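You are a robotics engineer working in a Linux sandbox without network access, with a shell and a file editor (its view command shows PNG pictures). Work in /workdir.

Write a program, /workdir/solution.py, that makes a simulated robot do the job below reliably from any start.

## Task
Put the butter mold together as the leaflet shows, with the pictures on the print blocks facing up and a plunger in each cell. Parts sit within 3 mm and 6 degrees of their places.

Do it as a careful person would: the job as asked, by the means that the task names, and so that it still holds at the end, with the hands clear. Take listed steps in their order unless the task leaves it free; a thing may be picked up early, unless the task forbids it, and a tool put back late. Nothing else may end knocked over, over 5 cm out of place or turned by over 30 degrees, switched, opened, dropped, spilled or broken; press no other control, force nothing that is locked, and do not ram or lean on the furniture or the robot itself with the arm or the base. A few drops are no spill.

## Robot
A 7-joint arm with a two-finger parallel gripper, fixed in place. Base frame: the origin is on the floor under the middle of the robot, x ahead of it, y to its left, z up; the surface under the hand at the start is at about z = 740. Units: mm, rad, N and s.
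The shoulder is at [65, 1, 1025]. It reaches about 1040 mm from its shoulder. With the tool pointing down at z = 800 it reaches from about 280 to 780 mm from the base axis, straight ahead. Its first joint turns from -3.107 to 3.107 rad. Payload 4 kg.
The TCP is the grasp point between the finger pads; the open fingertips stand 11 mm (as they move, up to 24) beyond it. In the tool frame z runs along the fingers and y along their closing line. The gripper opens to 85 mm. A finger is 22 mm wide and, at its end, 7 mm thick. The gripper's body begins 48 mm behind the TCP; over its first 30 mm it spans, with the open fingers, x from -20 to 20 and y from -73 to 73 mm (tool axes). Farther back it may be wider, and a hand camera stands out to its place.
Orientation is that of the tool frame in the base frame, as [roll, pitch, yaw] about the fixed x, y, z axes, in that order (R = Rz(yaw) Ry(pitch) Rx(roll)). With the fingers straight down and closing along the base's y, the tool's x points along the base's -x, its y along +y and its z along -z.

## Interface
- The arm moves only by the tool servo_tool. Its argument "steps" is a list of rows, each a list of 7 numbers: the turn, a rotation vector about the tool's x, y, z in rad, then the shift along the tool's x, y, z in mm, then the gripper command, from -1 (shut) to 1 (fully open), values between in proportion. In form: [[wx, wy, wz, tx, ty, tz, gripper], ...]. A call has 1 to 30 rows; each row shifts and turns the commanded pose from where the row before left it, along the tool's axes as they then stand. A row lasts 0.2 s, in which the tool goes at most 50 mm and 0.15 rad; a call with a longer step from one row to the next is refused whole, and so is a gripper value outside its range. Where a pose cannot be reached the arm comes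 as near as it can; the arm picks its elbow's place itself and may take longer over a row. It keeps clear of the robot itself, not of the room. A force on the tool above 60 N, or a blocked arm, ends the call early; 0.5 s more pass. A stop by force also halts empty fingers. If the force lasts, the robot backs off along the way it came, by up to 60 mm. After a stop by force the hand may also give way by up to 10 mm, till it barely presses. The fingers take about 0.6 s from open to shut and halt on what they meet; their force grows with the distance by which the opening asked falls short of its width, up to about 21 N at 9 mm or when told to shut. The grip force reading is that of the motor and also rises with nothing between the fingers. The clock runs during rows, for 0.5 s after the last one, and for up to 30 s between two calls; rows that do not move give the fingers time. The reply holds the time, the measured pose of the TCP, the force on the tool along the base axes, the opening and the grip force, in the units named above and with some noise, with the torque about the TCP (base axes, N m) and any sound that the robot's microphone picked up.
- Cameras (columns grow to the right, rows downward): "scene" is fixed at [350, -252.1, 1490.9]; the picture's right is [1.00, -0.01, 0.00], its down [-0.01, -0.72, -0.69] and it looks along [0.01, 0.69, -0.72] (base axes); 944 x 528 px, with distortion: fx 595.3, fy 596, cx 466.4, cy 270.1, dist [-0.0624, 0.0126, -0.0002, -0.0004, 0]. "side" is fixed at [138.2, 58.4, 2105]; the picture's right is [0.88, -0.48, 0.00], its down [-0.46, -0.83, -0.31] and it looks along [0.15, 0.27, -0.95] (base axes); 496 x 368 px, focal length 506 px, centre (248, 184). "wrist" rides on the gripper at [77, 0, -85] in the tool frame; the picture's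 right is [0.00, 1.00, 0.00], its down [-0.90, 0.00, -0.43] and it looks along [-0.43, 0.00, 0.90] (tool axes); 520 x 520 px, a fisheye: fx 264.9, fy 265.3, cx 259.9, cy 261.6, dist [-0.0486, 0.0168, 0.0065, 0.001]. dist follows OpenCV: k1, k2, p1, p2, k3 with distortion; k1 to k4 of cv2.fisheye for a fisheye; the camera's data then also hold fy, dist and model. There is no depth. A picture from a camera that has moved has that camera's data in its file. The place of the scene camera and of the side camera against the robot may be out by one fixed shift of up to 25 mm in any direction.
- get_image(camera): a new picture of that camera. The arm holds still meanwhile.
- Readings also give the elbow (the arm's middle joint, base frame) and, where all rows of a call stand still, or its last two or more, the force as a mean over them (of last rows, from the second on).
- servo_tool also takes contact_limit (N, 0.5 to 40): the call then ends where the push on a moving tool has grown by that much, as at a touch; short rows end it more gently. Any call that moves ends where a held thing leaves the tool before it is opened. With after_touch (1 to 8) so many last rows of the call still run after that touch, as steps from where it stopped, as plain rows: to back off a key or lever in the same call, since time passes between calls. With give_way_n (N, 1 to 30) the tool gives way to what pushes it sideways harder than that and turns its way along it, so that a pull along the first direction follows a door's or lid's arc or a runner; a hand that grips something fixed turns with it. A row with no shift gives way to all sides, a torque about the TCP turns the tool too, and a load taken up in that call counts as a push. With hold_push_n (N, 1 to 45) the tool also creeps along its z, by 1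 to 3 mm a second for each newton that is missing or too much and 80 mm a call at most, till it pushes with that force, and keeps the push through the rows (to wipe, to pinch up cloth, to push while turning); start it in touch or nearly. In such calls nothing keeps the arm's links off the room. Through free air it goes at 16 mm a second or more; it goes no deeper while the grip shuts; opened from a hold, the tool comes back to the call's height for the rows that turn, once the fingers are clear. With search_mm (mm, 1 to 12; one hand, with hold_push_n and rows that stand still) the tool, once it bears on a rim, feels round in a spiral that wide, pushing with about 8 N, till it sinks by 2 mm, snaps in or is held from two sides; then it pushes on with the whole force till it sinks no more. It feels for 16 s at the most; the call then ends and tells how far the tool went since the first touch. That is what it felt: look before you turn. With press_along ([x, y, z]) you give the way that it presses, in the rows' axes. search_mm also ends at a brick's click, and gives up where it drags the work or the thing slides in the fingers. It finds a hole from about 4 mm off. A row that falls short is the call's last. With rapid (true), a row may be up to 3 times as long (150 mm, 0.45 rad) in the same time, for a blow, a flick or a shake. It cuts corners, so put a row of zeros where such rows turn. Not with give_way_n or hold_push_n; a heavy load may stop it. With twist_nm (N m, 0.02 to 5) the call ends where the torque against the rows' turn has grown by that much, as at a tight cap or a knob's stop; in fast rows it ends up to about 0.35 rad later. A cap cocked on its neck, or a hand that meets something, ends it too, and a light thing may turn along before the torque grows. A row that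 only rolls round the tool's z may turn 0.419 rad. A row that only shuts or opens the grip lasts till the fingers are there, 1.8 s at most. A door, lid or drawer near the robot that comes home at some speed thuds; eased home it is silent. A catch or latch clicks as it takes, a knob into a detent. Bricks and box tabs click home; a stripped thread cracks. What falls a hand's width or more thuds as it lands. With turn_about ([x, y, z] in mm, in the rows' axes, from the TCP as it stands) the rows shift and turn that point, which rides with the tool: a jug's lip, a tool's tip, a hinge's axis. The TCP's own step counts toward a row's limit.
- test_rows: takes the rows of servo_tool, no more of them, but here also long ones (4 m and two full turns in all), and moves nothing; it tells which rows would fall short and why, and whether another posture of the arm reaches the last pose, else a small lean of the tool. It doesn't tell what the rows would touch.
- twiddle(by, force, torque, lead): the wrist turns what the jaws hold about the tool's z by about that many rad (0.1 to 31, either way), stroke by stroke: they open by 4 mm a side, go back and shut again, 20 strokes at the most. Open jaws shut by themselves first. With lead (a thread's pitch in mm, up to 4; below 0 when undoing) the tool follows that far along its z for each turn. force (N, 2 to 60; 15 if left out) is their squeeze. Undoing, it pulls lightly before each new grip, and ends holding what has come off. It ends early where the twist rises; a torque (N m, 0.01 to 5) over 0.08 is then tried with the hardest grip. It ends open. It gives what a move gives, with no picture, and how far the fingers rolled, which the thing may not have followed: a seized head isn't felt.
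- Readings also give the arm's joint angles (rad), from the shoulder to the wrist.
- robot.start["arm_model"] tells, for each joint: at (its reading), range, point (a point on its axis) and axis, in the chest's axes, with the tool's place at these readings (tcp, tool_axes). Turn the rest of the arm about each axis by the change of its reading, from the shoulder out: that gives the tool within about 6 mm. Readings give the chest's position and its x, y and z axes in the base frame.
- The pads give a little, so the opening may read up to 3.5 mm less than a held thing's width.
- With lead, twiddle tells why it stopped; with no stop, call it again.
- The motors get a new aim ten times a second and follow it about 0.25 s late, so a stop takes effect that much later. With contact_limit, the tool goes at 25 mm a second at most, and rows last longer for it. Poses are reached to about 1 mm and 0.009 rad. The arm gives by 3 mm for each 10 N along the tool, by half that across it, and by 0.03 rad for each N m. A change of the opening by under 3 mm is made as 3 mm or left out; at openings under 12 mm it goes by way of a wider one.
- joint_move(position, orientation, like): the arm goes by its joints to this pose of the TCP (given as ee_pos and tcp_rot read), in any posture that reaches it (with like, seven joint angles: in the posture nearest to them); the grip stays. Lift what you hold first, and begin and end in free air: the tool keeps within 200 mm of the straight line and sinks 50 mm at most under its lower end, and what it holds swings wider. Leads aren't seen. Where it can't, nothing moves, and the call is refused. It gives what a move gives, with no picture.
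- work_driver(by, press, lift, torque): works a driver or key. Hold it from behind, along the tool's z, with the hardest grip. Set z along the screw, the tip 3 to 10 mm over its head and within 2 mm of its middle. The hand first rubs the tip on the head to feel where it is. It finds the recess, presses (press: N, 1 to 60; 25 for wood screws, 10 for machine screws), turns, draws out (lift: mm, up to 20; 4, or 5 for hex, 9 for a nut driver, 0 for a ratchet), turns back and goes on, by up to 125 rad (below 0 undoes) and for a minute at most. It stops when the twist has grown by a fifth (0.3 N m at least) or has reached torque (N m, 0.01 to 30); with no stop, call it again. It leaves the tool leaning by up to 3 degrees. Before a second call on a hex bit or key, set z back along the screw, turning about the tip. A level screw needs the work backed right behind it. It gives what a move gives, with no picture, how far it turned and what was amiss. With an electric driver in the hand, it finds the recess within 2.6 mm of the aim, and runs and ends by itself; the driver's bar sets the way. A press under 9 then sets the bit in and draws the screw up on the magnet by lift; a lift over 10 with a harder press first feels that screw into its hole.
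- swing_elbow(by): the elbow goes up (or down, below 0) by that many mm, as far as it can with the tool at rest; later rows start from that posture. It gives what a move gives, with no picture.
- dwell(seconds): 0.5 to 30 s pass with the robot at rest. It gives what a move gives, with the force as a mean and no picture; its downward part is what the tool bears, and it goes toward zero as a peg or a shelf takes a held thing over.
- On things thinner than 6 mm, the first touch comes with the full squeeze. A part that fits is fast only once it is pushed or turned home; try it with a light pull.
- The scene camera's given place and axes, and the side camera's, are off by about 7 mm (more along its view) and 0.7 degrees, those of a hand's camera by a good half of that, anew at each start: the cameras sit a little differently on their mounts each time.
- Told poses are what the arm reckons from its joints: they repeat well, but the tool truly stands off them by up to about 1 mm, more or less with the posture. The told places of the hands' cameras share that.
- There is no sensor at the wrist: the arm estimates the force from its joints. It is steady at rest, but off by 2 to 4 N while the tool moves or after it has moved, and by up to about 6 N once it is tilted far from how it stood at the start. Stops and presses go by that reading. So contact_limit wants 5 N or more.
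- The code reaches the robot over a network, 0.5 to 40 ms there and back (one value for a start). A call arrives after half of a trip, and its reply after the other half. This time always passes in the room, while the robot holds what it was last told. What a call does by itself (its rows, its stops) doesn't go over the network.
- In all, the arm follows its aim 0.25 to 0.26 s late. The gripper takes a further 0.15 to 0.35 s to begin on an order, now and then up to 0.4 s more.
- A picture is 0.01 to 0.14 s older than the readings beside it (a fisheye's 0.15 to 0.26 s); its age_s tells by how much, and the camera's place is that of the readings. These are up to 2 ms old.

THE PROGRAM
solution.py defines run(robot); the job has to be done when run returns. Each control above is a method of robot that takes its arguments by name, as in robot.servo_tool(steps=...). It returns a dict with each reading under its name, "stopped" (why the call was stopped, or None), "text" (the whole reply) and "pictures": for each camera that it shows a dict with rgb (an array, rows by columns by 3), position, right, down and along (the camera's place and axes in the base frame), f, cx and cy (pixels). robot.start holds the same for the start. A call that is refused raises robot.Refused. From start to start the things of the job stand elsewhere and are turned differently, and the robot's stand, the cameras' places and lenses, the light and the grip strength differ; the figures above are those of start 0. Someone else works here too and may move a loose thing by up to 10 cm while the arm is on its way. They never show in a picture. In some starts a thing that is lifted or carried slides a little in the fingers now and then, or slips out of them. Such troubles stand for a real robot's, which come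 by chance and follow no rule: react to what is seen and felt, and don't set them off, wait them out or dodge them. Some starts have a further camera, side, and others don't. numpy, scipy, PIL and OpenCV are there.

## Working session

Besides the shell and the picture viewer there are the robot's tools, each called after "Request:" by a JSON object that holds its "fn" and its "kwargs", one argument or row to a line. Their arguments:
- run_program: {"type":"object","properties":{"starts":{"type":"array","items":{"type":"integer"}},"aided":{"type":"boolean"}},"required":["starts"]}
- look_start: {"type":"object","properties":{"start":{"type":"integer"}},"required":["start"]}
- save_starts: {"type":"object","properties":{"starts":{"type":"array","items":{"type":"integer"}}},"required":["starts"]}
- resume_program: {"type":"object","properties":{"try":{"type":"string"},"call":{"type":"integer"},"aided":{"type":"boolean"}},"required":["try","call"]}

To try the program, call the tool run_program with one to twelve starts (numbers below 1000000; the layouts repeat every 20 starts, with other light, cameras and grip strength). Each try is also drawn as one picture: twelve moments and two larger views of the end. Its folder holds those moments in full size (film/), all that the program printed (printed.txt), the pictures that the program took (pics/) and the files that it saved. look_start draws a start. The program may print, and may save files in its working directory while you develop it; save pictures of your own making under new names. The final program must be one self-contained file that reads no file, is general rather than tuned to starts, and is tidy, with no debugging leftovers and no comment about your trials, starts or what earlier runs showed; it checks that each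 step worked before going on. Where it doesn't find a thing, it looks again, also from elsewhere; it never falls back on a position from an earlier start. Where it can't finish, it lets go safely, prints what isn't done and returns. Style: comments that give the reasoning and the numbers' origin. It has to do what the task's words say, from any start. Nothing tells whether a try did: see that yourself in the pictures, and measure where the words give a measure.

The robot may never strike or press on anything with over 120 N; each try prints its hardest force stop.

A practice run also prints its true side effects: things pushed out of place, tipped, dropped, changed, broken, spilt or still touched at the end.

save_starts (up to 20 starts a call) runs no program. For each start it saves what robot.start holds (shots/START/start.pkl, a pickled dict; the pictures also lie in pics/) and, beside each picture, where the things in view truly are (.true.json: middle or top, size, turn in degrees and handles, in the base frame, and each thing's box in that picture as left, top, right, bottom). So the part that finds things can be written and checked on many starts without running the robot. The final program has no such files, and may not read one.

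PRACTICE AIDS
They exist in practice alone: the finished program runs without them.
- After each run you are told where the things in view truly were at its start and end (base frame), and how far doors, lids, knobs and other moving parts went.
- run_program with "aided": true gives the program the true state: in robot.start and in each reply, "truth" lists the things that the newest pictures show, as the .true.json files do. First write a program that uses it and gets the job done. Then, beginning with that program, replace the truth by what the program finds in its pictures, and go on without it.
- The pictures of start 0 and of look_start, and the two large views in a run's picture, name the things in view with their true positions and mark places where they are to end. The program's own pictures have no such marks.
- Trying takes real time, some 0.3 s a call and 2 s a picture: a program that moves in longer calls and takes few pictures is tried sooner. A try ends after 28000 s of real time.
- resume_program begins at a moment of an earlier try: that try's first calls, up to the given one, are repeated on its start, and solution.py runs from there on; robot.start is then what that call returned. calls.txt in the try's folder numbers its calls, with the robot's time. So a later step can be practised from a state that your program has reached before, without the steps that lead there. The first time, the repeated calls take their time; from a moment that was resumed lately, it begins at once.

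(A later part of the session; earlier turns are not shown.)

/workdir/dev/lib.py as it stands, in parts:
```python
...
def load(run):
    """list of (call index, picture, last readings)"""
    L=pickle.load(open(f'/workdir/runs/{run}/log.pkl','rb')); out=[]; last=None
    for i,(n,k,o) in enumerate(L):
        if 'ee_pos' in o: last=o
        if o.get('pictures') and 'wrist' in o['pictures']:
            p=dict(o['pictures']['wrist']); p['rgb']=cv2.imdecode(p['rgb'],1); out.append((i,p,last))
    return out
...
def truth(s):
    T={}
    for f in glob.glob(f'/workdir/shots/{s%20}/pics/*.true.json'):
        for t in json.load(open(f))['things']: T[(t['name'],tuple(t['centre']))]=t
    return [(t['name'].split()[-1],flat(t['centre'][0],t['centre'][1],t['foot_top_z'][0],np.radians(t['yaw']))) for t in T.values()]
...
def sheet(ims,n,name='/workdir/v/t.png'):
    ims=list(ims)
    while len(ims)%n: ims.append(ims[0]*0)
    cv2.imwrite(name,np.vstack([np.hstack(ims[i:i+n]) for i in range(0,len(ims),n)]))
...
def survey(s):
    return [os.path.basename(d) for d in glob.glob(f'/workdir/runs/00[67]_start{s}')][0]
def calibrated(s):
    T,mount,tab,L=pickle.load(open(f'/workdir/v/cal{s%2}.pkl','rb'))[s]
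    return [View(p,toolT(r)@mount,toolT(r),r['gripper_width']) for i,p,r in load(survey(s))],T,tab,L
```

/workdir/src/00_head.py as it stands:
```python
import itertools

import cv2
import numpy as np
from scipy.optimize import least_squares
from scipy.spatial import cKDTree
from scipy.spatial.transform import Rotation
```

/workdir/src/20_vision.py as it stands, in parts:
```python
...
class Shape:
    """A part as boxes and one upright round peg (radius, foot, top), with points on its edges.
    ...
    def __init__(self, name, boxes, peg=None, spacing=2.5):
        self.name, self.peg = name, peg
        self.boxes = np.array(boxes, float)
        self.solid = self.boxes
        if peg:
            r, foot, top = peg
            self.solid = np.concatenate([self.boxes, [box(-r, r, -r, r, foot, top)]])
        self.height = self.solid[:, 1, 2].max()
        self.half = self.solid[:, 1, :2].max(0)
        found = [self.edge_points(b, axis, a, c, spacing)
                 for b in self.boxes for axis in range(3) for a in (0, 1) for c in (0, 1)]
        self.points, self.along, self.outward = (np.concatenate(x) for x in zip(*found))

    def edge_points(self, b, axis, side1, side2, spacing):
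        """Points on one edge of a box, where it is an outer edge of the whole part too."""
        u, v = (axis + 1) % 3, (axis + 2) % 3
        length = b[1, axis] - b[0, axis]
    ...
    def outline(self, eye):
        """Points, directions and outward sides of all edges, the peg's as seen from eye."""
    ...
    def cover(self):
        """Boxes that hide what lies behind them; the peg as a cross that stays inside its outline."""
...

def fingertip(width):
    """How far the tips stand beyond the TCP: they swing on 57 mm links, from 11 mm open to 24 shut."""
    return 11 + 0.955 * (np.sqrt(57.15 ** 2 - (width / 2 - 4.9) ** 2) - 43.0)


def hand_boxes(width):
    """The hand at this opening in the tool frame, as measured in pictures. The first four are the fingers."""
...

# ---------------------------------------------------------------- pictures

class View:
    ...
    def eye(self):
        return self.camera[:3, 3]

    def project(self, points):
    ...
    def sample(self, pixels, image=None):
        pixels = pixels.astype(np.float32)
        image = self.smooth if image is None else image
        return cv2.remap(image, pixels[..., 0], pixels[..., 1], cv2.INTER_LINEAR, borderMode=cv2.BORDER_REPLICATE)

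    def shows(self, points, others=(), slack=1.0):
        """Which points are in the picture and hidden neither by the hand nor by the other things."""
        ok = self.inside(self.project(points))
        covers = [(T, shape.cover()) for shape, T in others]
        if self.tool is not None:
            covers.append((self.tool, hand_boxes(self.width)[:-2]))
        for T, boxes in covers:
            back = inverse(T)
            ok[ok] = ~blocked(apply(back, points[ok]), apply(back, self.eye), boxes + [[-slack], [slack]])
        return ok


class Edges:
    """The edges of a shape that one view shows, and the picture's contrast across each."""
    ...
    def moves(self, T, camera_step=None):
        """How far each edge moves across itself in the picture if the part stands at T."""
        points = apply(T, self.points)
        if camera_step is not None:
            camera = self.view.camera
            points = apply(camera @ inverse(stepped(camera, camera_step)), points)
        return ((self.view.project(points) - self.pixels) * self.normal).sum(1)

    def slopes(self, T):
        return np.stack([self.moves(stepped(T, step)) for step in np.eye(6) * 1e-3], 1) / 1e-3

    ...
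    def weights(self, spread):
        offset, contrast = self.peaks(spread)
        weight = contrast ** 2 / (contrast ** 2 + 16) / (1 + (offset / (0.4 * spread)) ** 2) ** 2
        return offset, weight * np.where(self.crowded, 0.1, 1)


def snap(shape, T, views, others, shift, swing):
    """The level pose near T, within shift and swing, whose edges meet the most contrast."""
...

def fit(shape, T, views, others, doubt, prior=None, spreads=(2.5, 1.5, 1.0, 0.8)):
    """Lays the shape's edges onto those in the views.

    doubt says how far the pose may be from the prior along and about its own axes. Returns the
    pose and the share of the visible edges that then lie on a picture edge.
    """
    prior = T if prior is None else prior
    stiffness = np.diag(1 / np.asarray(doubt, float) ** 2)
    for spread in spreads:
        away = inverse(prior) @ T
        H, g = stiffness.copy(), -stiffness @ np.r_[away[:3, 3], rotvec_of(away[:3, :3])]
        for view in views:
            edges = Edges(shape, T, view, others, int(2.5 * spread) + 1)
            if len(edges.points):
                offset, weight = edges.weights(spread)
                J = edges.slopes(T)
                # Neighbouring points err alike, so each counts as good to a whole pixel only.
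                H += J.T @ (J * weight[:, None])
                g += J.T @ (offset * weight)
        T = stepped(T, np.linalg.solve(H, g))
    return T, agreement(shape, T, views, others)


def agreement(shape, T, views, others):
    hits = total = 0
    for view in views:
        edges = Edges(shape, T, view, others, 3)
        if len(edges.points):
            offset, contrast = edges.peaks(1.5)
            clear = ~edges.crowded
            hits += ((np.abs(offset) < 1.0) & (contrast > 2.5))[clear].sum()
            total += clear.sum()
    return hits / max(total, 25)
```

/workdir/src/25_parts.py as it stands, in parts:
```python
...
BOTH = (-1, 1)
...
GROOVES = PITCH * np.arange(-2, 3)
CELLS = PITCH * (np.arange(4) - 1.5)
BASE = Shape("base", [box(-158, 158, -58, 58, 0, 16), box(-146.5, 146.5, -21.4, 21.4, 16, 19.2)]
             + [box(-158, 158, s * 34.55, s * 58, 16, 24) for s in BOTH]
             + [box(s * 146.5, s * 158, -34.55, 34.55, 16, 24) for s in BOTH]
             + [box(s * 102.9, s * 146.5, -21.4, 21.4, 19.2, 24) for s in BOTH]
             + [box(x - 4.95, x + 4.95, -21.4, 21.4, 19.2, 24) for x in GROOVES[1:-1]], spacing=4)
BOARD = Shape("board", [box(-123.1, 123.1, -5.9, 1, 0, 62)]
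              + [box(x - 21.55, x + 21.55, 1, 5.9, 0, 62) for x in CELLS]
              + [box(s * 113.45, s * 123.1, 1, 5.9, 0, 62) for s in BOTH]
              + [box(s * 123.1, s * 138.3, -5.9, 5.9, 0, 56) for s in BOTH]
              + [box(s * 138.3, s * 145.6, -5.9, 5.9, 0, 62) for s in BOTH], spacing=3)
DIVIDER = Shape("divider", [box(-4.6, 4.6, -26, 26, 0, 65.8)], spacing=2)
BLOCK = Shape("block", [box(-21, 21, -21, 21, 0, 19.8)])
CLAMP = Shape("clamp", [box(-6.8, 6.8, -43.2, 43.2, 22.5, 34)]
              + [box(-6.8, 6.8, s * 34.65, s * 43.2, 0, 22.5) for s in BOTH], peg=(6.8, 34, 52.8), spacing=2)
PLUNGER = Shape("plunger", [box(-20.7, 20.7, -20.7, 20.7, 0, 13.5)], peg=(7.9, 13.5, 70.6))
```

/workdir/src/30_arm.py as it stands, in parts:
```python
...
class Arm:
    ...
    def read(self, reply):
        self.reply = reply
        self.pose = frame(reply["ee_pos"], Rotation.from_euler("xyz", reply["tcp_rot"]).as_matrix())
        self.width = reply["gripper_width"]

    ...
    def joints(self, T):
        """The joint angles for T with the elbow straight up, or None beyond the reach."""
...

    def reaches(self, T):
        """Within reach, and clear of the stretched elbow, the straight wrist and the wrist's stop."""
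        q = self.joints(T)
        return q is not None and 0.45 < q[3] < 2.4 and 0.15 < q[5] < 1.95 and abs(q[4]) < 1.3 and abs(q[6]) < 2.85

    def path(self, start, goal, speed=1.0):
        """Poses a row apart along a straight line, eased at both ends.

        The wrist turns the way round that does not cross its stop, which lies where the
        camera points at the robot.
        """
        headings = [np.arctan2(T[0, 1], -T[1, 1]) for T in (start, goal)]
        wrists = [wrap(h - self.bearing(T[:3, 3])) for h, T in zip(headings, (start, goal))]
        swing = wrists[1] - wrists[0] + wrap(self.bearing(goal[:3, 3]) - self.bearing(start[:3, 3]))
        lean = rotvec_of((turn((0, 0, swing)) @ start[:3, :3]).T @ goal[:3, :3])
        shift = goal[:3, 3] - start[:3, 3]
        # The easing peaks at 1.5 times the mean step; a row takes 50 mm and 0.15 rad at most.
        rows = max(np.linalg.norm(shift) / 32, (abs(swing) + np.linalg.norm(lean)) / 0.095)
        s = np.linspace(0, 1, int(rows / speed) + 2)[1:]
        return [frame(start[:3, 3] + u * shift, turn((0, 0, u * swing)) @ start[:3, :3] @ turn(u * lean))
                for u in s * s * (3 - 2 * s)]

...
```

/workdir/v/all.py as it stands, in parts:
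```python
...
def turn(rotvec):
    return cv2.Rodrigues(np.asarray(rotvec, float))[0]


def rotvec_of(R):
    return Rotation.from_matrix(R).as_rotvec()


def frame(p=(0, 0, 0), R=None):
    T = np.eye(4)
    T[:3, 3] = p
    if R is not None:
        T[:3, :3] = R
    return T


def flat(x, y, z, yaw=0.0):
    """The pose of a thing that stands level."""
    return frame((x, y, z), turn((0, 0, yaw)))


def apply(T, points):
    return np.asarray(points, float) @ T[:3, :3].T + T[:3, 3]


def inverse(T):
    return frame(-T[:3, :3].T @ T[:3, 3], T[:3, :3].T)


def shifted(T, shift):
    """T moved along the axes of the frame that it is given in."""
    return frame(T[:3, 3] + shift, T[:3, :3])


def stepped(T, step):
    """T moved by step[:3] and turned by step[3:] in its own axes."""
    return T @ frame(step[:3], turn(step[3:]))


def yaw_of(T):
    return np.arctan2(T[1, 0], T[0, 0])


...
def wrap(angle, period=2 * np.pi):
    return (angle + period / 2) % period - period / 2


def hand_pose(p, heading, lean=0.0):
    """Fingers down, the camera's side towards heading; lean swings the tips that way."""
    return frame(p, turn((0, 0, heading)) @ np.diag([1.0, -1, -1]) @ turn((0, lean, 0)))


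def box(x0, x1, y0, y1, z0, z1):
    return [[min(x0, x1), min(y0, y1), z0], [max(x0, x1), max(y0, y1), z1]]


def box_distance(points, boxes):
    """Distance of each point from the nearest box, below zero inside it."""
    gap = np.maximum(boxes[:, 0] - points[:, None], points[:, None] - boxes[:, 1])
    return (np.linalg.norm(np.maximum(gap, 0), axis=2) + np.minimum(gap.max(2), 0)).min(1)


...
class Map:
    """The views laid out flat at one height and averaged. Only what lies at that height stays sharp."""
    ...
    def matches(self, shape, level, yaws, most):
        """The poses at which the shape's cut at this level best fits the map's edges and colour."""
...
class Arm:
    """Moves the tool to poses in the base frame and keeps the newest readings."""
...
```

View /workdir/v/t.png

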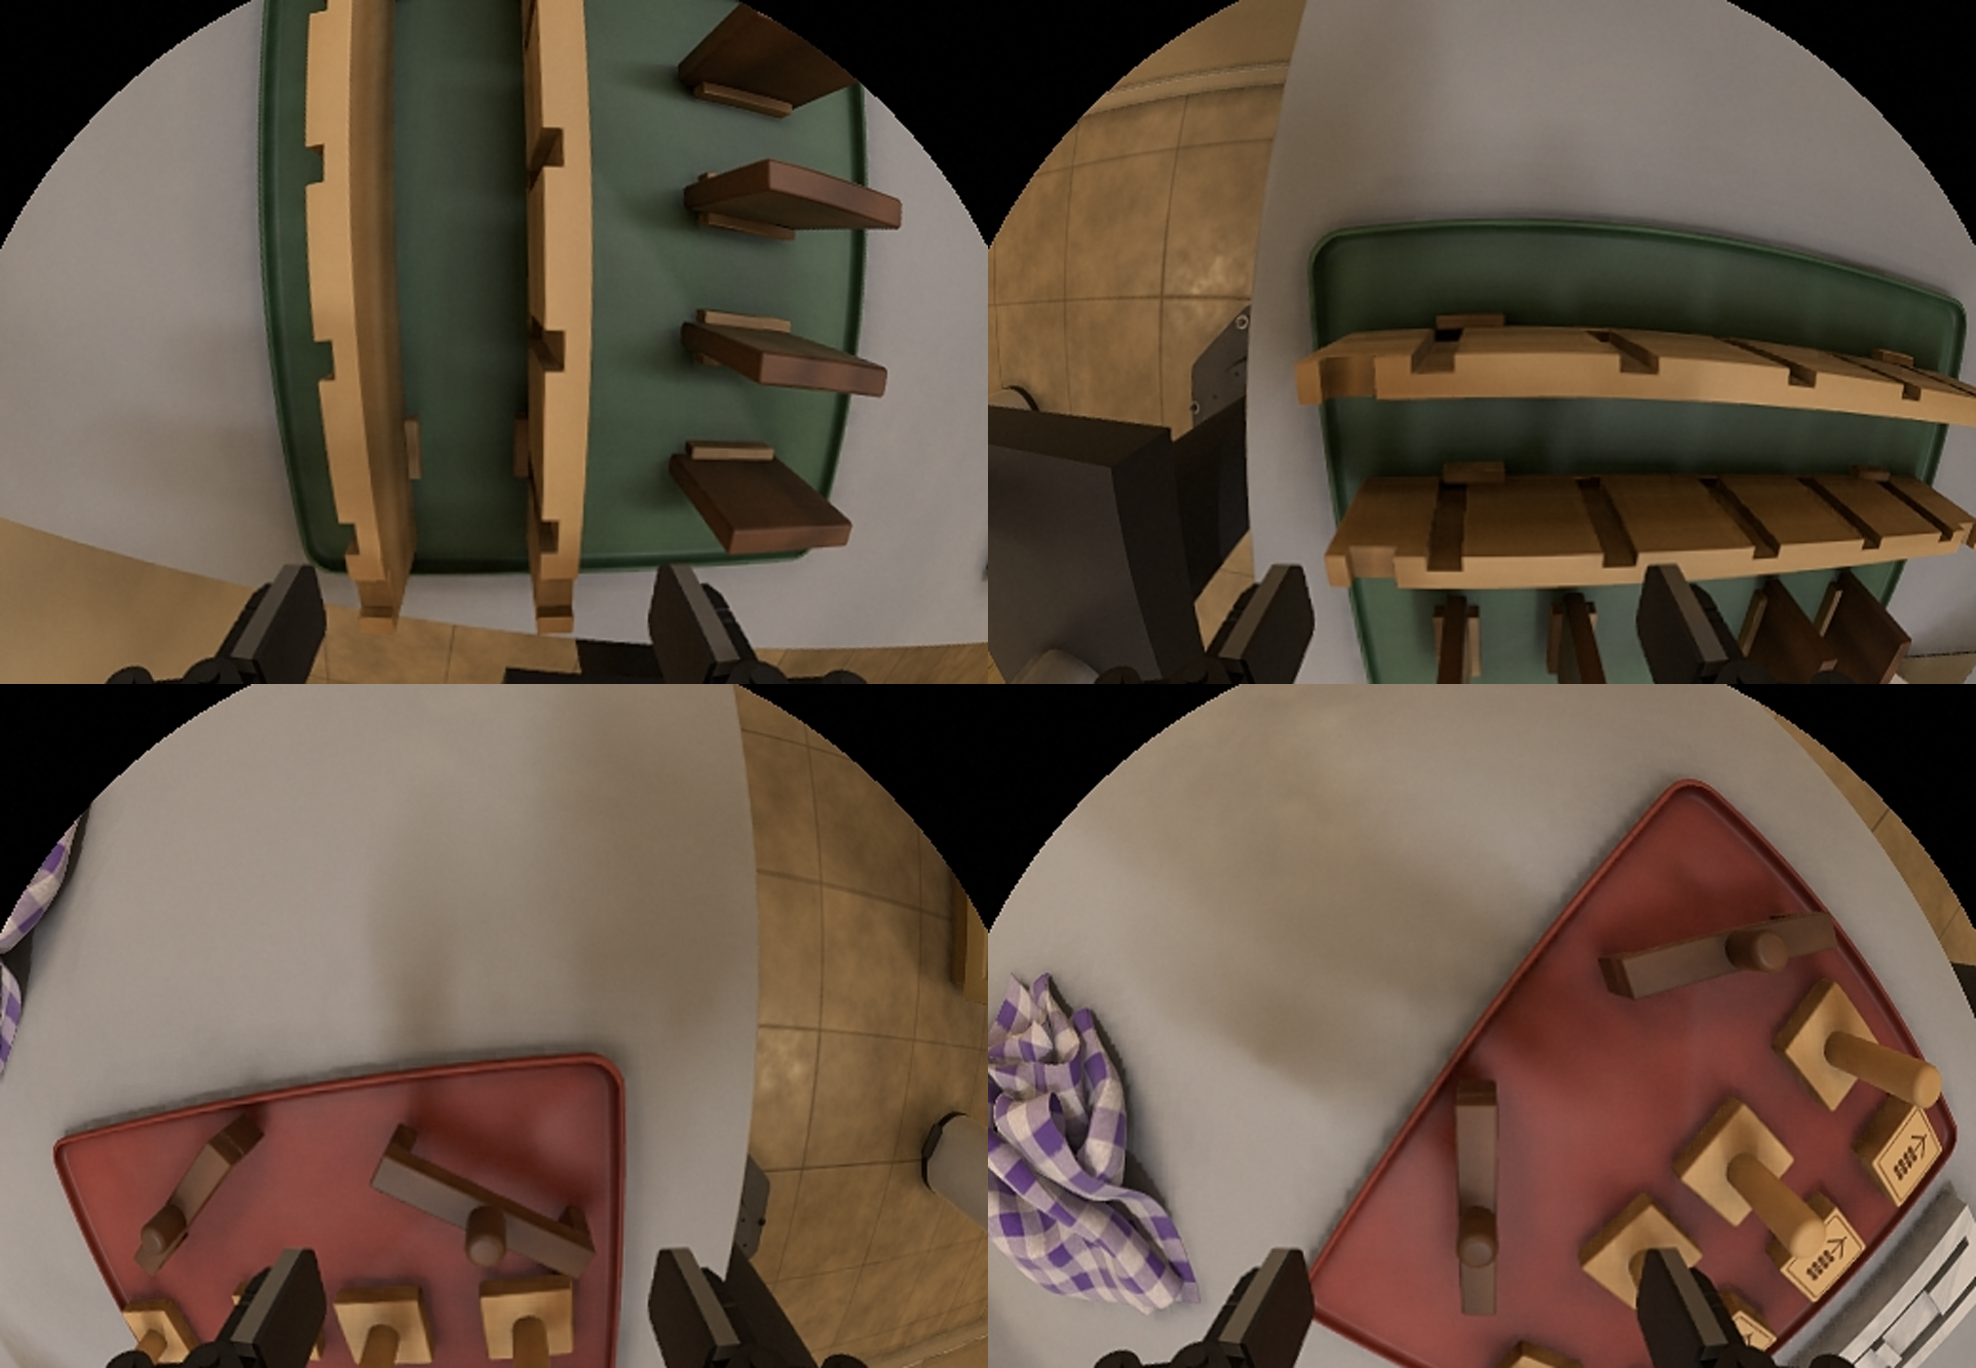

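```bash
cd /workdir && python3 - <<'E'
s=open('src/20_vision.py').read()
s=s.replace('''        self.points, self.along, self.outward = (np.concatenate(x) for x in zip(*found))
''','''        self.points, self.along, self.outward = (np.concatenate(x) for x in zip(*found))
        self.bounds = np.array([[self.solid[:, 0].min(0), self.solid[:, 1].max(0)]])
        self.skin = np.vstack([self.outline(np.array(eye))[0][::2] for eye in ((999, 0, 0), (0, 999, 0))]
                              if peg else [self.points[::2]])
''')
s=s.replace('''def fingertip(width):''','''class Thing:
    """A shape at a pose."""

    def __init__(self, shape, T):
        self.shape, self.T = shape, T

    def gap(self, other, far=25.0):
        """The distance between the two things, up to far; below zero where they overlap."""
        least = far
        for a, b in ((self, other), (other, self)):
            relative = inverse(b.T) @ a.T
            low, high = a.shape.bounds[0]
            middle, half = apply(relative, (low + high) / 2), np.abs(relative[:3, :3]) @ (high - low) / 2
            if box_distance(middle[None], b.shape.bounds + [-half, half])[0] > far:
                return far
            points = apply(relative, a.shape.skin)
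            points = points[box_distance(points, b.shape.bounds) < far]
            if len(points):
                least = min(least, box_distance(points, b.shape.solid).min())
        return least


def fingertip(width):''')
s=s.replace('''# ---------------------------------------------------------------- pictures
''','''@functools.lru_cache(None)
def hand_shape(width):
    return Shape("hand", hand_boxes(width))


# ---------------------------------------------------------------- pictures
''')
s=s.replace("covers = [(T, shape.cover()) for shape, T in others]","covers = [(thing.T, thing.shape.cover()) for thing in others]")
a=s.index("def fit("); b=s.index("def agreement(")
s=s[:a]+'''def fit(shape, T, views, others, doubt, prior=None, pivot=np.eye(4), spreads=(2.5, 1.5, 1.0, 0.8)):
    """Lays the shape's edges onto those in the views.

    doubt says how far the pose may be from the prior, along and about the axes of pivot, a frame
    that rides with the shape. Returns the pose and the agreement there.
    """
    prior = T if prior is None else prior
    stiffness = np.diag(1 / np.asarray(doubt, float) ** 2)
    for spread in spreads:
        away = inverse(prior @ pivot) @ T @ pivot
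        H, g = stiffness.copy(), -stiffness @ np.r_[away[:3, 3], rotvec_of(away[:3, :3])]
        for view in views:
            edges = Edges(shape, T, view, others, int(2.5 * spread) + 1)
            if len(edges.points):
                offset, weight = edges.weights(spread)
                J = edges.slopes(T, pivot)
                # Neighbouring points err alike, so each counts as good to a whole pixel only.
                H += J.T @ (J * weight[:, None])
                g += J.T @ (offset * weight)
        T = stepped(T @ pivot, np.linalg.solve(H, g)) @ inverse(pivot)
    return T, agreement(shape, T, views, others)


'''+s[b:]
s=s.replace('''def agreement(shape, T, views, others):
''','''def agreement(shape, T, views, others):
    """The share of the shape's visible edges that lie on an edge in the picture."""
''')
s=s.replace('''    def slopes(self, T):
        return np.stack([self.moves(stepped(T, step)) for step in np.eye(6) * 1e-3], 1) / 1e-3''','''    def slopes(self, T, pivot=np.eye(4)):
        return np.stack([self.moves(stepped(T @ pivot, step) @ inverse(pivot)) for step in np.eye(6) * 1e-3], 1) / 1e-3''')
open('src/20_vision.py','w').write(s)
s=open('src/00_head.py').read(); open('src/00_head.py','w').write('import functools\n'+s)
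E
cat >> src/25_parts.py <<'E'

# The leaflet is a stiff sheet that leans back by 0.52 rad; its lower edge is what the search looks for.
SHEET = Shape("leaflet", [box(-212, 212, 0, 1, 0, 308)], spacing=8)
SHEET_FOOT = Shape("leaflet", [box(-212, 212, 0, 30, 0, 1)], spacing=50)
SHEET_ROOM = Shape("leaflet", [box(-218, 218, -6, 10, -4, 318)], spacing=4)
SHEET_LEAN = 0.52
TABLE = Shape("table", [box(-2000, 2000, -2000, 2000, -50, 0)], spacing=1000)
TRAY_FLOOR = 4.0


def tray_shape(length, width):
    x, y = length / 2 + 1, width / 2 + 1
    return Shape("tray", [box(-x, x, -y, y, 0, TRAY_FLOOR)] + [box(-x, x, s * y, s * (y - 8), 0, 12) for s in BOTH]
                 + [box(s * x, s * (x - 8), -y, y, 0, 12) for s in BOTH], spacing=4)


class Kind:
    """How a kind of part is found, held and put in.

    stuff, level: the colour and height of the face that is searched for; period: the turn after
    which the part looks the same; width: what the fingers close on; tips: the fingertips' height
    over the part's underside; headings: the turns of the hand against the part that give a hold;
    seats: the part's places on the base; entry: how far above its seat it can first touch the mold.
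    """

    def __init__(self, shape, stuff, level, period, width, tips, headings, seats, entry):
        self.shape, self.name, self.stuff, self.level, self.period = shape, shape.name, stuff, level, period
        self.width, self.tips, self.seats, self.entry = width, tips, seats, entry
        self.grips = [Grip(self, heading, lean) for heading in headings for lean in LEANS]


class Grip:
    """One way to hold a part. tool is the hand's pose and pads the level frame between the pads, in the part's frame."""

    def __init__(self, kind, heading, lean):
        self.heading, self.lean = heading, lean
        # The pads' point of contact lies halfway up the held stretch. A lean dips one corner of the 22 mm wide fingers.
        depth = (kind.shape.height - kind.tips) / 2
        self.pads = flat(0, 0, kind.tips + depth * np.cos(lean) + 11 * abs(np.sin(lean)), heading)
        self.tool = hand_pose(self.pads[:3, 3], heading, lean) @ frame((0, 0, depth - fingertip(kind.width)))


LEANS = (0, 0.15, 0.3, 0.45, 0.6, -0.15, -0.3)
QUARTERS = np.pi / 2 * np.arange(4)
ALL_ROUND = np.pi / 8 * np.arange(16)

# The leaflet's steps 2 to 6, in its order. The fingertips end 3 mm over the base (blocks), over the
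# dividers (plungers) and just over the clamp's bar.
BLOCKS = Kind(BLOCK, "light wood", 19.8, np.pi / 2, 42, 7.5, QUARTERS, [flat(x, 0, 19.2) for x in CELLS], 5)
BOARDS = Kind(BOARD, "light wood", 62, 2 * np.pi, 12, 34, QUARTERS[::2], [flat(0, -28, 16), flat(0, 28, 16, np.pi)], 23)
DIVIDERS = Kind(DIVIDER, "dark wood", 65.8, np.pi, 10, 42, QUARTERS[1::2], [flat(x, 0, 24) for x in GROOVES], 54)
CLAMPS = Kind(CLAMP, "dark wood", 34, np.pi, 14, 35.5, ALL_ROUND, [flat(s * 130.7, 0, 50) for s in BOTH], 28)
PLUNGERS = Kind(PLUNGER, "light wood", 13.5, np.pi / 2, 16, 53.5, ALL_ROUND, [flat(x, 0, 39.2) for x in CELLS], 51)
STEPS = (BLOCKS, BOARDS, DIVIDERS, CLAMPS, PLUNGERS)


class Part(Thing):
    """A loose part, or with seat (an index into its kind's seats) one that is in the mold."""

    def __init__(self, kind, T):
        super().__init__(kind.shape, T)
        self.kind, self.seat = kind, None
E
cat > src/40_bench.py <<'E'


# ---------------------------------------------------------------- what stands on the table

class Unfinished(Exception):
    """The job can't go on."""


class Bench:
    """What is known of the things on the table, and how they are found in views."""

    def __init__(self, table):
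        self.table, self.colour = table, None
        self.base = self.leaflet = None
        self.trays, self.parts = [], []

    def screens(self, but=()):
        """The things that can hide others from the camera."""
        return [thing for thing in [self.leaflet, self.base] + self.parts if thing and thing not in but]

    def obstacles(self, but=()):
        things = [Thing(TABLE, frame((0, 0, self.table))), self.base] + self.trays + self.parts
        if self.leaflet:
            things.append(Thing(SHEET_ROOM, self.leaflet.T))
        return [thing for thing in things if thing and thing not in but]

    def loose(self, kind):
        return [part for part in self.parts if part.kind is kind and part.seat is None]

    def seated(self, kind):
        return {part.seat: part for part in self.parts if part.kind is kind and part.seat is not None}

    def lay_out(self, views, centre, height, half, step, stuff):
        return Map(views, np.array([centre[0], centre[1], self.table + height]), half, step, stuff, self.colour)

    def learn_colour(self, views, centre):
        """The table's colour is the middle one of the greys in the work area."""
        line = np.linspace(-200, 200, 21)
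        points = np.array([(centre[0] + x, centre[1] + y, self.table) for x in line for y in line])
        colours = np.concatenate([view.sample(view.project(points)[None])[0][view.shows(points)] for view in views])
        spread = np.ptp(np.log(colours + 4), axis=1)
        self.colour = np.median(colours[spread <= max(0.25, np.quantile(spread, 0.4))], axis=0)

    def spot_base(self, views, centre):
        """The base's rough pose, or None. Its slots score over 0.6 and nothing else scores 0.5."""
        found = self.lay_out(views, centre, 24, 450, 3, "marble").matches(BASE, 24, np.arange(0, np.pi, 0.05), 1)
        return found[0][1] if found and found[0][0] > 0.5 else None

    def find_leaflet(self, views, centre, bearing):
        yaws = bearing - np.pi / 2 + np.arange(-1, 1, 0.035)
        fits = [fit(SHEET, T @ frame((0, 0, 3), turn((-SHEET_LEAN, 0, 0))), views, [self.base],
                    (8, 5, 1, 0.01, 0.003, 0.03), spreads=(6, 4, 3, 2, 1.5, 1))
                for _, T in self.lay_out(views, centre, 0, 500, 3, "paper").matches(SHEET_FOOT, 1, yaws, 3)]
        T, agreed = max(fits, key=lambda f: f[1], default=(None, 0))
        if agreed > 0.6:
            self.leaflet = Thing(SHEET, T)
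        return agreed > 0.6

    def find_trays(self, views, centre):
        """Each tray is the rectangle round the largest patch of its colour."""
        self.trays = []
        for stuff in ("green tray", "red tray"):
            laid = self.lay_out(views, centre, 8, 750, 4, stuff)
            mask = cv2.morphologyEx((laid.like > 0.4).astype(np.uint8), cv2.MORPH_OPEN, np.ones((2, 2)))
            count, labels, sizes, _ = cv2.connectedComponentsWithStats(cv2.dilate(mask, np.ones((9, 9))))
            if count > 1:
                patch = (labels == 1 + sizes[1:, cv2.CC_STAT_AREA].argmax()) & (mask > 0)
                middle, size, degrees = cv2.minAreaRect(laid.points[patch][:, :2].astype(np.float32))
                if min(size) > 100:
                    self.trays.append(Thing(tray_shape(*size), flat(*middle, self.table, np.radians(degrees))))
        return len(self.trays) == 2

    def missing(self, kind):
        return len(kind.seats) - sum(part.kind is kind for part in self.parts)

    def find_parts(self, views, centre, half):
        """Adds the missing parts that these views show."""
        # A plunger's foot passes for a block, but no block for a plunger: so plungers go first.
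        for kind in (BOARDS, PLUNGERS, BLOCKS, DIVIDERS, CLAMPS):
            if not self.missing(kind):
                continue
            laid = self.lay_out(views, centre, kind.level + TRAY_FLOOR - 1, half, 2, kind.stuff)
            yaws = np.arange(0, min(kind.period, np.pi), min(0.11, 5 / kind.shape.half.max()))
            for score, T in laid.matches(kind.shape, kind.level, yaws, 14):
                if self.missing(kind) and score > 0.3:
                    self.try_part(kind, T, views)

    def try_part(self, kind, T, views):
        """Keeps a match as a part if it is not in another thing's place and all its edges are there."""
        others = self.screens()
        if any(Thing(kind.shape, T).gap(other) < -3 for other in others):
            return
        fits = []
        for flip in np.arange(0, kind.period, np.pi):
            rough = snap(kind.shape, stepped(T, (0, 0, 0, 0, 0, flip)), views, others, 3, 3 / kind.shape.half.max())
            fits.append(fit(kind.shape, rough, views, others, (3, 3, 3, 0.03, 0.03, 0.05)))
        T, agreed = max(fits, key=lambda f: f[1])
        print("   try", kind.name, T[:3, 3], round(agreed, 2)) if VERBOSE else 0  #DBG
        if agreed > 0.68 and -2.5 < T[2, 3] - self.table < TRAY_FLOOR + 3.5:
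            self.parts.append(Part(kind, T))

    def seat_pose(self, kind, index):
        """Where the part belongs. Each has under a millimetre of play, so it goes by the parts that guide it."""
        seat, boards = kind.seats[index], self.seated(BOARDS)
        if kind in (BLOCKS, BOARDS) or len(boards) < 2:
            return self.base.T @ seat
        back = inverse(self.base.T)
        right, left = (apply(back @ boards[i].T, (s * seat[0, 3], 0, 0)) for i, s in enumerate((1, -1)))
        across = left - right
        return self.base.T @ flat(*((left + right) / 2)[:2], seat[2, 3], np.arctan2(-across[0], across[1]))
E
cat > src/50_plan.py <<'E'


# ---------------------------------------------------------------- planning

UP = np.array([0, 0, 1.0])


def clearance(tool, opening, obstacles, load=None):
    """How near the hand, and the load (a thing posed in the tool's frame), come to the obstacles."""
    bodies = [Thing(hand_shape(int(round(opening))), tool)] + ([Thing(load.shape, tool @ load.T)] if load else [])
    return min(body.gap(obstacle) for body in bodies for obstacle in obstacles)


def strain(arm, tool):
    """How awkward the arm's posture is, or None where it can't take it."""
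    if not arm.reaches(tool):
        return None
    q = arm.joints(tool)
    return max(0.7 - q[3], 0) + 2 * max(0.45 - q[5], 0) + max(abs(q[6]) - 2.4, 0) + max(abs(q[4]) - 0.8, 0)


def approach_cost(arm, tool, rise, opening, obstacles):
    """The cost of coming straight down to this pose from rise above it, or None where that is not safe."""
    poses = [shifted(tool, h * UP) for h in np.linspace(0, rise, 4)]
    strains = [strain(arm, T) for T in (poses[0], shifted(poses[-1], 15 * UP))]
    if None in strains:
        return None
    room = 25.0
    for T in poses:
        room = min(room, clearance(T, opening, obstacles))
        if room < 1.2:
            return None
    return max(strains) + 0.15 * max(2.5 - room, 0)


def pick_rise(kind):
    """From this far above its hold the hand sees the part, with the fingertips well over it."""
    return kind.shape.height - kind.tips + 28


def plan_transfer(arm, bench, parts, goals):
    """The best (part, grip, goal) by which one of the parts can be taken to one of the goals, or None.

    A goal is (name, pose). The hand holds the part in the same way at both ends.
    """
    kind = parts[0].kind
    choices = []
    for grip in kind.grips:
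        picks = [(part, part.T @ grip.tool) for part in parts]
        picks = [(part, T) for part, T in picks if arm.reaches(T)]
        puts = [(goal, goal[1] @ grip.tool) for goal in goals] if picks else []
        puts = [(goal, T) for goal, T in puts if arm.reaches(T)]
        for (part, start), (goal, end) in itertools.product(picks, puts):
            cost = abs(grip.lean) + 0.2 * (grip.lean < 0) + 0.03 * abs(arm.wrist(end) - arm.wrist(start))
            choices.append((cost, part, grip, goal))
    pick_costs, put_costs, best, least = {}, {}, None, np.inf
    for cost, part, grip, goal in sorted(choices, key=lambda choice: choice[0]):
        if cost >= least:
            break
        if (part, grip) not in pick_costs:
            pick_costs[part, grip] = approach_cost(arm, part.T @ grip.tool, pick_rise(kind),
                                                   kind.width + PICK_ROOM, bench.obstacles(but=[part]))
        if pick_costs[part, grip] is None:
            continue
        if (id(goal), grip) not in put_costs:
            put_costs[id(goal), grip] = approach_cost(arm, goal[1] @ grip.tool, kind.entry + HOVER,
                                                      kind.width + RELEASE_ROOM, bench.obstacles(but=[part]))
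        if put_costs[id(goal), grip] is None:
            continue
        cost += pick_costs[part, grip] + put_costs[id(goal), grip]
        if cost < least:
            best, least = (part, grip, goal), cost
    return best


# The fingers open this much wider than the part to take it and to let it go.
PICK_ROOM, RELEASE_ROOM = 12, 7
# A part waits this far over its entry while the hand looks.
HOVER = 10


def plan_route(arm, start, goal, opening, obstacles, load=None):
    """Waypoints from start to goal, as low as is safe, or None.

    The hand rises, crosses and comes down. Where the leaflet or the reach is in the way of that,
    it first draws back towards the robot.
    """
    def drawn_back(T, by):
        bearing = arm.bearing(T[:3, 3])
        return shifted(T, -by * np.array([np.cos(bearing), np.sin(bearing), 0]))

    def safe(a, b, margin):
        poses = arm.path(a, b, speed=0.5)
        poses = poses[len(poses) // 2:] + poses[:len(poses) // 2]
        return (all(arm.reaches(T, easy=True) for T in poses)
                and all(clearance(T, opening, obstacles, load) >= margin for T in poses))

    rooms = [min(clearance(T, opening, obstacles, load) - 1, 9) for T in (start, goal)]
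    if safe(start, goal, 15):
        return [goal]
    lowest = max(start[2, 3], goal[2, 3])
    tries = itertools.product((0, 15, 30, 50, 75, 110, 160, 230), *[(0, 50, 110, 190)] * 2)
    checked = {}
    for lift, *backs in sorted(tries, key=lambda t: t[0] + 0.4 * (t[1] + t[2])):
        legs = []
        for end, (T, back) in enumerate(zip((start, goal), backs)):
            top = shifted(T, (lowest + lift - T[2, 3]) * UP)
            if (end, lift, back) not in checked:
                far = drawn_back(top, back)
                ways = [[top, far], [far]] if back else [[top]]
                ways = [way for way in ways if all(safe(a, b, rooms[end]) for a, b in zip([T] + way, way))]
                checked[end, lift, back] = ways[0] if ways else None
            legs.append(checked[end, lift, back])
        if legs[0] and legs[1] and safe(legs[0][-1], legs[1][-1], 9):
            return legs[0] + legs[1][::-1] + [goal]
    return None
E
python3 - <<'E'
s=open('/workdir/src/30_arm.py').read()
s=s.replace('''    def reaches(self, T):
        """Within reach, and clear of the stretched elbow, the straight wrist and the wrist's stop."""
        q = self.joints(T)
        return q is not None and 0.45 < q[3] < 2.4 and 0.15 < q[5] < 1.95 and abs(q[4]) < 1.3 and abs(q[6]) < 2.85
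''','''    def reaches(self, T, easy=False):
        """Within reach, and clear of the stretched elbow, the straight wrist and the wrist's stop.

        easy allows a little more, for poses that the arm only passes.
        """
        q, more = self.joints(T), 0.08 * easy
        return (q is not None and 0.45 - more < q[3] < 2.4 and 0.2 - more < q[5] < 1.95
                and abs(q[4]) < 1.3 + more and abs(q[6]) < 2.85 + more)

    def wrist(self, T):
        """The hand's heading against the arm's bearing."""
        return wrap(np.arctan2(T[0, 1], -T[1, 1]) - self.bearing(T[:3, 3]))
''')
s=s.replace('''        headings = [np.arctan2(T[0, 1], -T[1, 1]) for T in (start, goal)]
        wrists = [wrap(h - self.bearing(T[:3, 3])) for h, T in zip(headings, (start, goal))]
        swing = wrists[1] - wrists[0] + wrap(''','''        swing = self.wrist(goal) - self.wrist(start) + wrap(''')
open('/workdir/src/30_arm.py','w').write(s)
E
echo "VERBOSE = False  #DBG" >> src/00_head.py
cat > v/a.py <<'E'
exec(open('/workdir/dev/lib.py').read())
import time
out={}
for s in range(int(sys.argv[1]),20,2):
    views,B,tab,L=calibrated(s); t=time.time()
    b=Bench(B[2,3]); b.base=Thing(BASE,B); b.learn_colour(views[1:4],B[:3,3])
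    ok=b.find_leaflet(views[1:5],B[:3,3],np.arctan2(B[1,3],B[0,3]-60)),b.find_trays(views[1:5],B[:3,3])
    b.find_parts(views[12:16],b.trays[0].T[:3,3],220); b.find_parts(views[18:22],b.trays[1].T[:3,3],350)
    tr=truth(s); e=[min(np.linalg.norm(p.T[:2,3]-T[:2,3]) for p in b.parts if p.kind.name==n) for n,T in tr if n!='base']
    print(s,ok,[b.missing(k) for k in STEPS],round(max(e),1),round(time.time()-t,1))
    out[s]=dict(table=b.table,base=B,leaflet=b.leaflet.T,trays=[(t.T,2*t.shape.half-2) for t in b.trays],parts=[(p.kind.name,p.T) for p in b.parts])
pickle.dump(out,open(f'v/bench{sys.argv[1]}.pkl','wb'))
E
export OMP_NUM_THREADS=1 OPENBLAS_NUM_THREADS=1; python3 v/a.py 0 > v/o0 & python3 v/a.py 1 > v/o1; wait; cat v/o0 v/o1
```

```text
0 (np.True_, True) [0, 0, 0, 0, 0] 1.0 17.4
2 (np.True_, True) [0, 0, 0, 0, 0] 2.0 19.1
4 (np.True_, True) [0, 0, 0, 0, 0] 2.1 19.7
6 (np.True_, True) [0, 0, 0, 0, 0] 2.5 19.3
8 (np.True_, True) [0, 0, 0, 0, 0] 1.2 18.0
10 (np.True_, True) [0, 0, 0, 0, 0] 2.1 16.6
12 (np.True_, True) [0, 0, 0, 0, 0] 1.4 21.3
14 (np.True_, True) [0, 0, 0, 0, 0] 2.0 18.3
16 (np.True_, True) [0, 0, 0, 0, 0] 2.5 20.1
18 (np.True_, True) [0, 0, 0, 0, 0] 3.3 18.9
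1 (np.True_, True) [0, 0, 0, 0, 0] 1.8 15.8
3 (np.True_, True) [0, 0, 0, 0, 0] 1.4 19.3
5 (np.True_, True) [0, 0, 0, 0, 0] 1.8 18.9
7 (np.True_, True) [0, 0, 0, 0, 0] 1.1 19.2
9 (np.True_, True) [0, 0, 0, 0, 0] 2.1 18.1
11 (np.True_, True) [0, 0, 0, 0, 0] 1.0 18.7
13 (np.True_, True) [0, 0, 0, 0, 0] 1.1 19.6
15 (np.True_, True) [0, 0, 0, 0, 0] 1.3 19.3
17 (np.True_, True) [0, 0, 0, 0, 0] 1.5 19.5
19 (np.True_, True) [0, 0, 0, 0, 0] 1.9 19.5
```

```bash
cd /workdir && cat >> dev/lib.py <<'E'
def bench_of(s):
    d=pickle.load(open(f'/workdir/v/bench{s%2}.pkl','rb'))[s]; K={k.name:k for k in STEPS}
    b=Bench(d['table']); b.base=Thing(BASE,d['base']); b.leaflet=Thing(SHEET,d['leaflet'])
    b.trays=[Thing(tray_shape(*z),T) for T,z in d['trays']]; b.parts=[Part(K[n],T) for n,T in d['parts']]
    return b
class FakeRobot:
    def __init__(s,k): s.start=pickle.load(open(f'/workdir/shots/{k}/start.pkl','rb'))
E
cat > v/a.py <<'E'
exec(open('/workdir/dev/lib.py').read())
import time
for s in range(int(sys.argv[1]),20,2):
    b=bench_of(s); arm=Arm(FakeRobot(s)); t=time.time(); line=f'{s}:'
    here=hand_pose(b.base.T[:3,3]+(0,0,200),arm.bearing(b.base.T[:3,3]))
    for kind in STEPS:
        line+=' | '+kind.name[:2]
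        while b.loose(kind):
            free=[i for i in range(len(kind.seats)) if i not in b.seated(kind)]
            goals=[(i,b.seat_pose(kind,i)@flat(0,0,0,a)) for i in free for a in np.arange(0,6.28,kind.period)]
            plan=plan_transfer(arm,b,b.loose(kind),goals)
            if plan is None:
                part=b.loose(kind)[0]; line+=' NONE(r=%d)'%np.hypot(part.T[0,3]-60,part.T[1,3]); part.seat=free[0]; part.T=b.seat_pose(kind,free[0]); continue
            part,grip,(i,G)=plan
            line+=' %.2g'%grip.lean
            A=shifted(part.T@grip.tool,pick_rise(kind)*UP)
            r=plan_route(arm,here,A,kind.width+PICK_ROOM,b.obstacles())
            if r is None: line+='(E!)'
            A=shifted(part.T@grip.tool,20*UP); here=shifted(G@grip.tool,(kind.entry+HOVER)*UP)
            r=plan_route(arm,A,here,kind.width,b.obstacles(but=[part]),Thing(kind.shape,inverse(grip.tool)))
            if r is None: line+='(C!)'
            else: line+='/%d'%(max((T@inverse(grip.tool))[2,3] for T in r)-740)
            part.seat=i; part.T=G
    print(line,round(time.time()-t),flush=True)
E
export OMP_NUM_THREADS=1 OPENBLAS_NUM_THREADS=1; python3 v/a.py 0 > v/o0 & python3 v/a.py 1 > v/o1; wait; cat v/o0 v/o1
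```

```text
0: | bl 0/34 0/34 0/34 0.15/49 | bo 0.15/99 0.3/99 | di 0/88 0/88 0/88 0/88 0.15/88 | cl 0/88 0/103 | pl 0/100 0/115 0/100 0/100 7
2: | bl 0/35 0/50 0/50 0.3/50 | bo 0/80 0/100 | di 0/89 0/89 0/89 0/89 0/89 | cl 0/104 0/89 | pl 0/116 0/101 0/116 0.15/131 8
4: | bl 0/33 0/48 0/48 0/48 | bo 0/77 0/97 | di 0/86 0/86 0/86 0/86 0/86 | cl 0/86 0.15/101 | pl 0/114 0/129 0/99 0/99 6
6: | bl 0/33 0/48 0/48 0.15/48 | bo 0/98 0/98 | di 0/87 0/87 0/102 0/87 0/87 | cl 0.45/102 0.6/102 | pl 0/99 0/99 0/99 0.3/99 11
8: | bl 0/34 0/34 0/34 0.15/49 | bo 0/99 -0.15/99 | di 0/88 0/88 0/88 0/103 0.15/88 | cl 0/103 0/103 | pl 0/100 0/100 0/100 0/100 7
10: | bl 0/33 0/48 0/48 0.45/83 | bo 0/97 0/97 | di 0/86 0/86 0/86 0/86 0/86 | cl 0/86 0/101 | pl 0/114 0/99 0/129 0/129 9
12: | bl 0/49 0/34 0/49 0/49 | bo 0/79 0/79 | di 0/88 0/88 0/88 0/88 0/88 | cl 0/103 0/88 | pl 0/100 0/100 0/100 0/130 6
14: | bl 0/34 0/34 0/34 NONE(r=741) | bo 0/79 0/99 | di 0/88 0/88 0/88 0/103 0.15/88 | cl 0/103 0.6/88 | pl 0/100 0/100 0/100 0.15/100 7
16: | bl 0/33 0/33 0/33 0.15/48 | bo 0/78 0/78 | di 0/87 0/87 0/87 0/102 0.3/87 | cl 0/102 0.3/102 | pl 0/99 0/99 0.15/99 0.45/99 9
18: | bl 0/34 0/34 0/34 NONE(r=774) | bo 0/98 0/98 | di 0/87 0/102 0/87 0/102 0/102 | cl 0/102 0/87 | pl 0/100 0/100 0/100 0.15/100 6
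1: | bl 0/34 0/49 0/49 0.3/49 | bo 0/78 0.15/98 | di 0/87 0/87 0/87 0/87 0.15/87 | cl 0/87 0/102 | pl 0/115 0/100 0/100 0/130 8
3: | bl 0/34 0/34 0/34 0/49 | bo 0/98 0/98 | di 0/87 0/87 0/87 0/87 0/102 | cl 0/102 0.3/87 | pl 0/100 0/100 0/100 0.15/130 8
5: | bl 0/34 0/49 0/49 NONE(r=795) | bo 0/99 0/99 | di 0/88 0/88 0/88 0/88 0/88 | cl 0/88 0/103 | pl 0/115 0/100 0/130 0/100 7
7: | bl 0/35 0/35 0/35 NONE(r=812) | bo 0/100 0/80 | di 0/89 0/89 0/89 0/104 0/89 | cl 0/104 0.3/89 | pl 0/101 0/101 0/101 0/131 9
9: | bl 0/34 0/49 0/49 0.45/49 | bo 0/79 0.15/99 | di 0/88 0/88 0/88 0/88 0.15/88 | cl 0/103 0/88 | pl 0/100 0/115 0/130 0/100 8
11: | bl 0/33 0/48 0/33 0.45/33 | bo 0/98 0/98 | di 0/87 0/87 0/87 0/87 0/87 | cl 0/87 0/102 | pl 0/99 0/99 0/99 0.15/99 7
13: | bl 0/33 0/48 0/48 NONE(r=740) | bo 0/97 0/97 | di 0/86 0/86 0/86 0/86 0/86 | cl 0/86 0/101 | pl 0/114 0/99 0/114 0/99 6
15: | bl 0/34 0/34 0/34 0.15/49 | bo 0/98 0/98 | di 0/87 0/102 0/102 0/87 0/102 | cl 0/87 0/102 | pl 0/115 0/130 0/130 0/100 11
17: | bl 0/34 0/49 0/34 0.15/49 | bo 0/99 0/99 | di 0/88 0/88 0/88 0/88 0.15/88 | cl 0/88 0/103 | pl 0/115 0/100 0/100 0/100 6
19: | bl 0/33 0/48 0/48 0/33 | bo 0/98 0/98 | di 0/87 0/87 0/87 0/87 0/87 | cl 0/102 0/102 | pl 0/99 0/99 0/99 0/129 6
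```

```bash
cd /workdir && cat > v/a.py <<'E'
exec(open('/workdir/dev/lib.py').read())
for s in range(20):
    b=bench_of(s); arm=Arm(FakeRobot(s)); L=b.leaflet.T@frame(R=turn((SHEET_LEAN,0,0)))
    part=max(b.loose(BLOCKS),key=lambda p:np.hypot(p.T[0,3]-60,p.T[1,3])); rel=inverse(L)@part.T
    print(s,'rel',rel[:2,3].round(),'yaw %.0f'%np.degrees(wrap(yaw_of(rel),np.pi/2)),'r %.0f'%np.hypot(part.T[0,3]-60,part.T[1,3]),'bearing in leaflet frame %.0f'%np.degrees(wrap(arm.bearing(part.T[:3,3])-yaw_of(L))))
    if s in (14,18,5,7,13):
        for h in QUARTERS:
            line='   head %4.0f'%np.degrees(wrap(yaw_of(rel)+h))
            for lean in (-0.6,-0.45,-0.3,-0.15,0,0.15,0.3,0.45,0.6,0.75,0.9):
                T=part.T@Grip(BLOCKS,h,lean).tool
                line+=' %s%4.0f'%('R' if arm.reaches(T) else '-',min(clearance(shifted(T,z*UP),54,b.obstacles(but=[part])) for z in (0,20,40)))
            print(line)
E
export OMP_NUM_THREADS=1 OPENBLAS_NUM_THREADS=1; python3 v/a.py; python3 - <<'E'
exec(open('/workdir/dev/lib.py').read())
sheet([cv2.resize(load(survey(s))[2][1]['rgb'][:260,60:400,::-1],None,fx=2,fy=2,interpolation=cv2.INTER_CUBIC) for s in (14,18,5,7,13,10)],3)
E
```

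```text
0 rel [310.  23.] yaw -19 r 730 bearing in leaflet frame 75
1 rel [261.  -2.] yaw 24 r 748 bearing in leaflet frame 76
2 rel [374.  27.] yaw 38 r 779 bearing in leaflet frame 71
3 rel [313. -91.] yaw 1 r 687 bearing in leaflet frame 68
4 rel [289.  -9.] yaw 27 r 647 bearing in leaflet frame 67
5 rel [275. 124.] yaw -12 r 796 bearing in leaflet frame 66
   head  168 - -42 - -39 - -41 - -19 - -18 -  -8 -  -7 -   3 -  11 -  11 -  11
   head -102 R -14 R -13 - -13 -  -8 -   0 -   1 -   4 -   9 -  11 -  11 -  11
   head  -12 -  11 -  11 -  12 -   9 -  -6 - -32 - -41 - -39 - -40 - -37 - -16
   head   78 -  11 -  11 -  11 -   7 -   4 -  -8 R -13 R -13 R -14 - -13 - -12
6 rel [307. -86.] yaw 24 r 717 bearing in leaflet frame 63
7 rel [319.  65.] yaw 21 r 813 bearing in leaflet frame 76
   head  111 -   9 -   9 -   9 -   9 -   9 -   9 -   9 R   9 R   9 R   9 -   1
   head -159 - -13 -  -8 -  -6 -  -1 -   5 -   9 -   9 -   9 -   9 -   9 -   8
   head  -69 R  -3 R   9 -   9 -   9 -   9 -   9 -   9 -   9 -   9 -   9 -   9
   head   21 -   9 -   9 -   9 -   9 -   9 -   9 -  -1 - -11 - -20 R -27 R -28
8 rel [282.  35.] yaw 0 r 727 bearing in leaflet frame 78
9 rel [272.  33.] yaw -31 r 720 bearing in leaflet frame 80
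10 rel [284. 111.] yaw -36 r 742 bearing in leaflet frame 71
11 rel [279.  14.] yaw -10 r 805 bearing in leaflet frame 58
12 rel [ 260. -102.] yaw 2 r 595 bearing in leaflet frame 58
13 rel [284.  17.] yaw -40 r 740 bearing in leaflet frame 65
   head   50 -  10 -  10 -  10 -  10 -   7 R   1 R   1 R  -1 R  -5 - -12 - -17
   head  140 - -40 - -21 - -19 - -16 - -16 -  -4 -  10 -  10 R  10 -  10 -  10
   head -130 R  -3 R  -1 R  -0 -   1 -   7 -  10 -  10 -  10 -  10 -  10 -  10
   head  -40 R  10 -  10 -  10 -  10 -  10 -   3 - -11 - -32 - -41 - -36 - -31
14 rel [344.   2.] yaw 44 r 741 bearing in leaflet frame 75
   head  134 - -19 -  -6 -   1 -  -1 -  -3 -  -3 R  -3 R  -2 R  -3 R  -8 R -15
   head -136 R  -1 R  -1 R  -2 R  -2 -  -3 -  -2 -  -1 -  -1 -  -1 -  -2 -  -2
   head  -46 R  -4 R  -1 R  -2 -  -3 -  -3 -  -1 -   1 -   2 - -31 - -42 - -37
   head   44 -  -1 -  -2 -  -2 -  -2 -  -3 R  -3 R  -3 R  -3 R  -3 -  -4 -  -3
15 rel [304. 101.] yaw 23 r 732 bearing in leaflet frame 74
16 rel [ 101. -108.] yaw 6 r 710 bearing in leaflet frame 69
17 rel [267. -32.] yaw 9 r 740 bearing in leaflet frame 70
18 rel [260.  34.] yaw -32 r 775 bearing in leaflet frame 66
   head   58 -   4 -  -2 -  -7 - -10 - -13 - -10 R  -9 R -10 R  -8 -  -8 -  -8
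   head  148 - -33 - -33 - -25 - -13 - -11 - -11 -  -7 -   5 -  12 -  12 -  12
   head -122 R  -8 - -10 -  -9 - -10 - -13 - -10 -  -6 -  -2 -   4 -   5 -   6
   head  -32 -  12 -  12 -  12 -   8 -  -6 - -20 - -33 - -33 - -26 - -25 - -18
19 rel [216. -62.] yaw -41 r 634 bearing in leaflet frame 74
```

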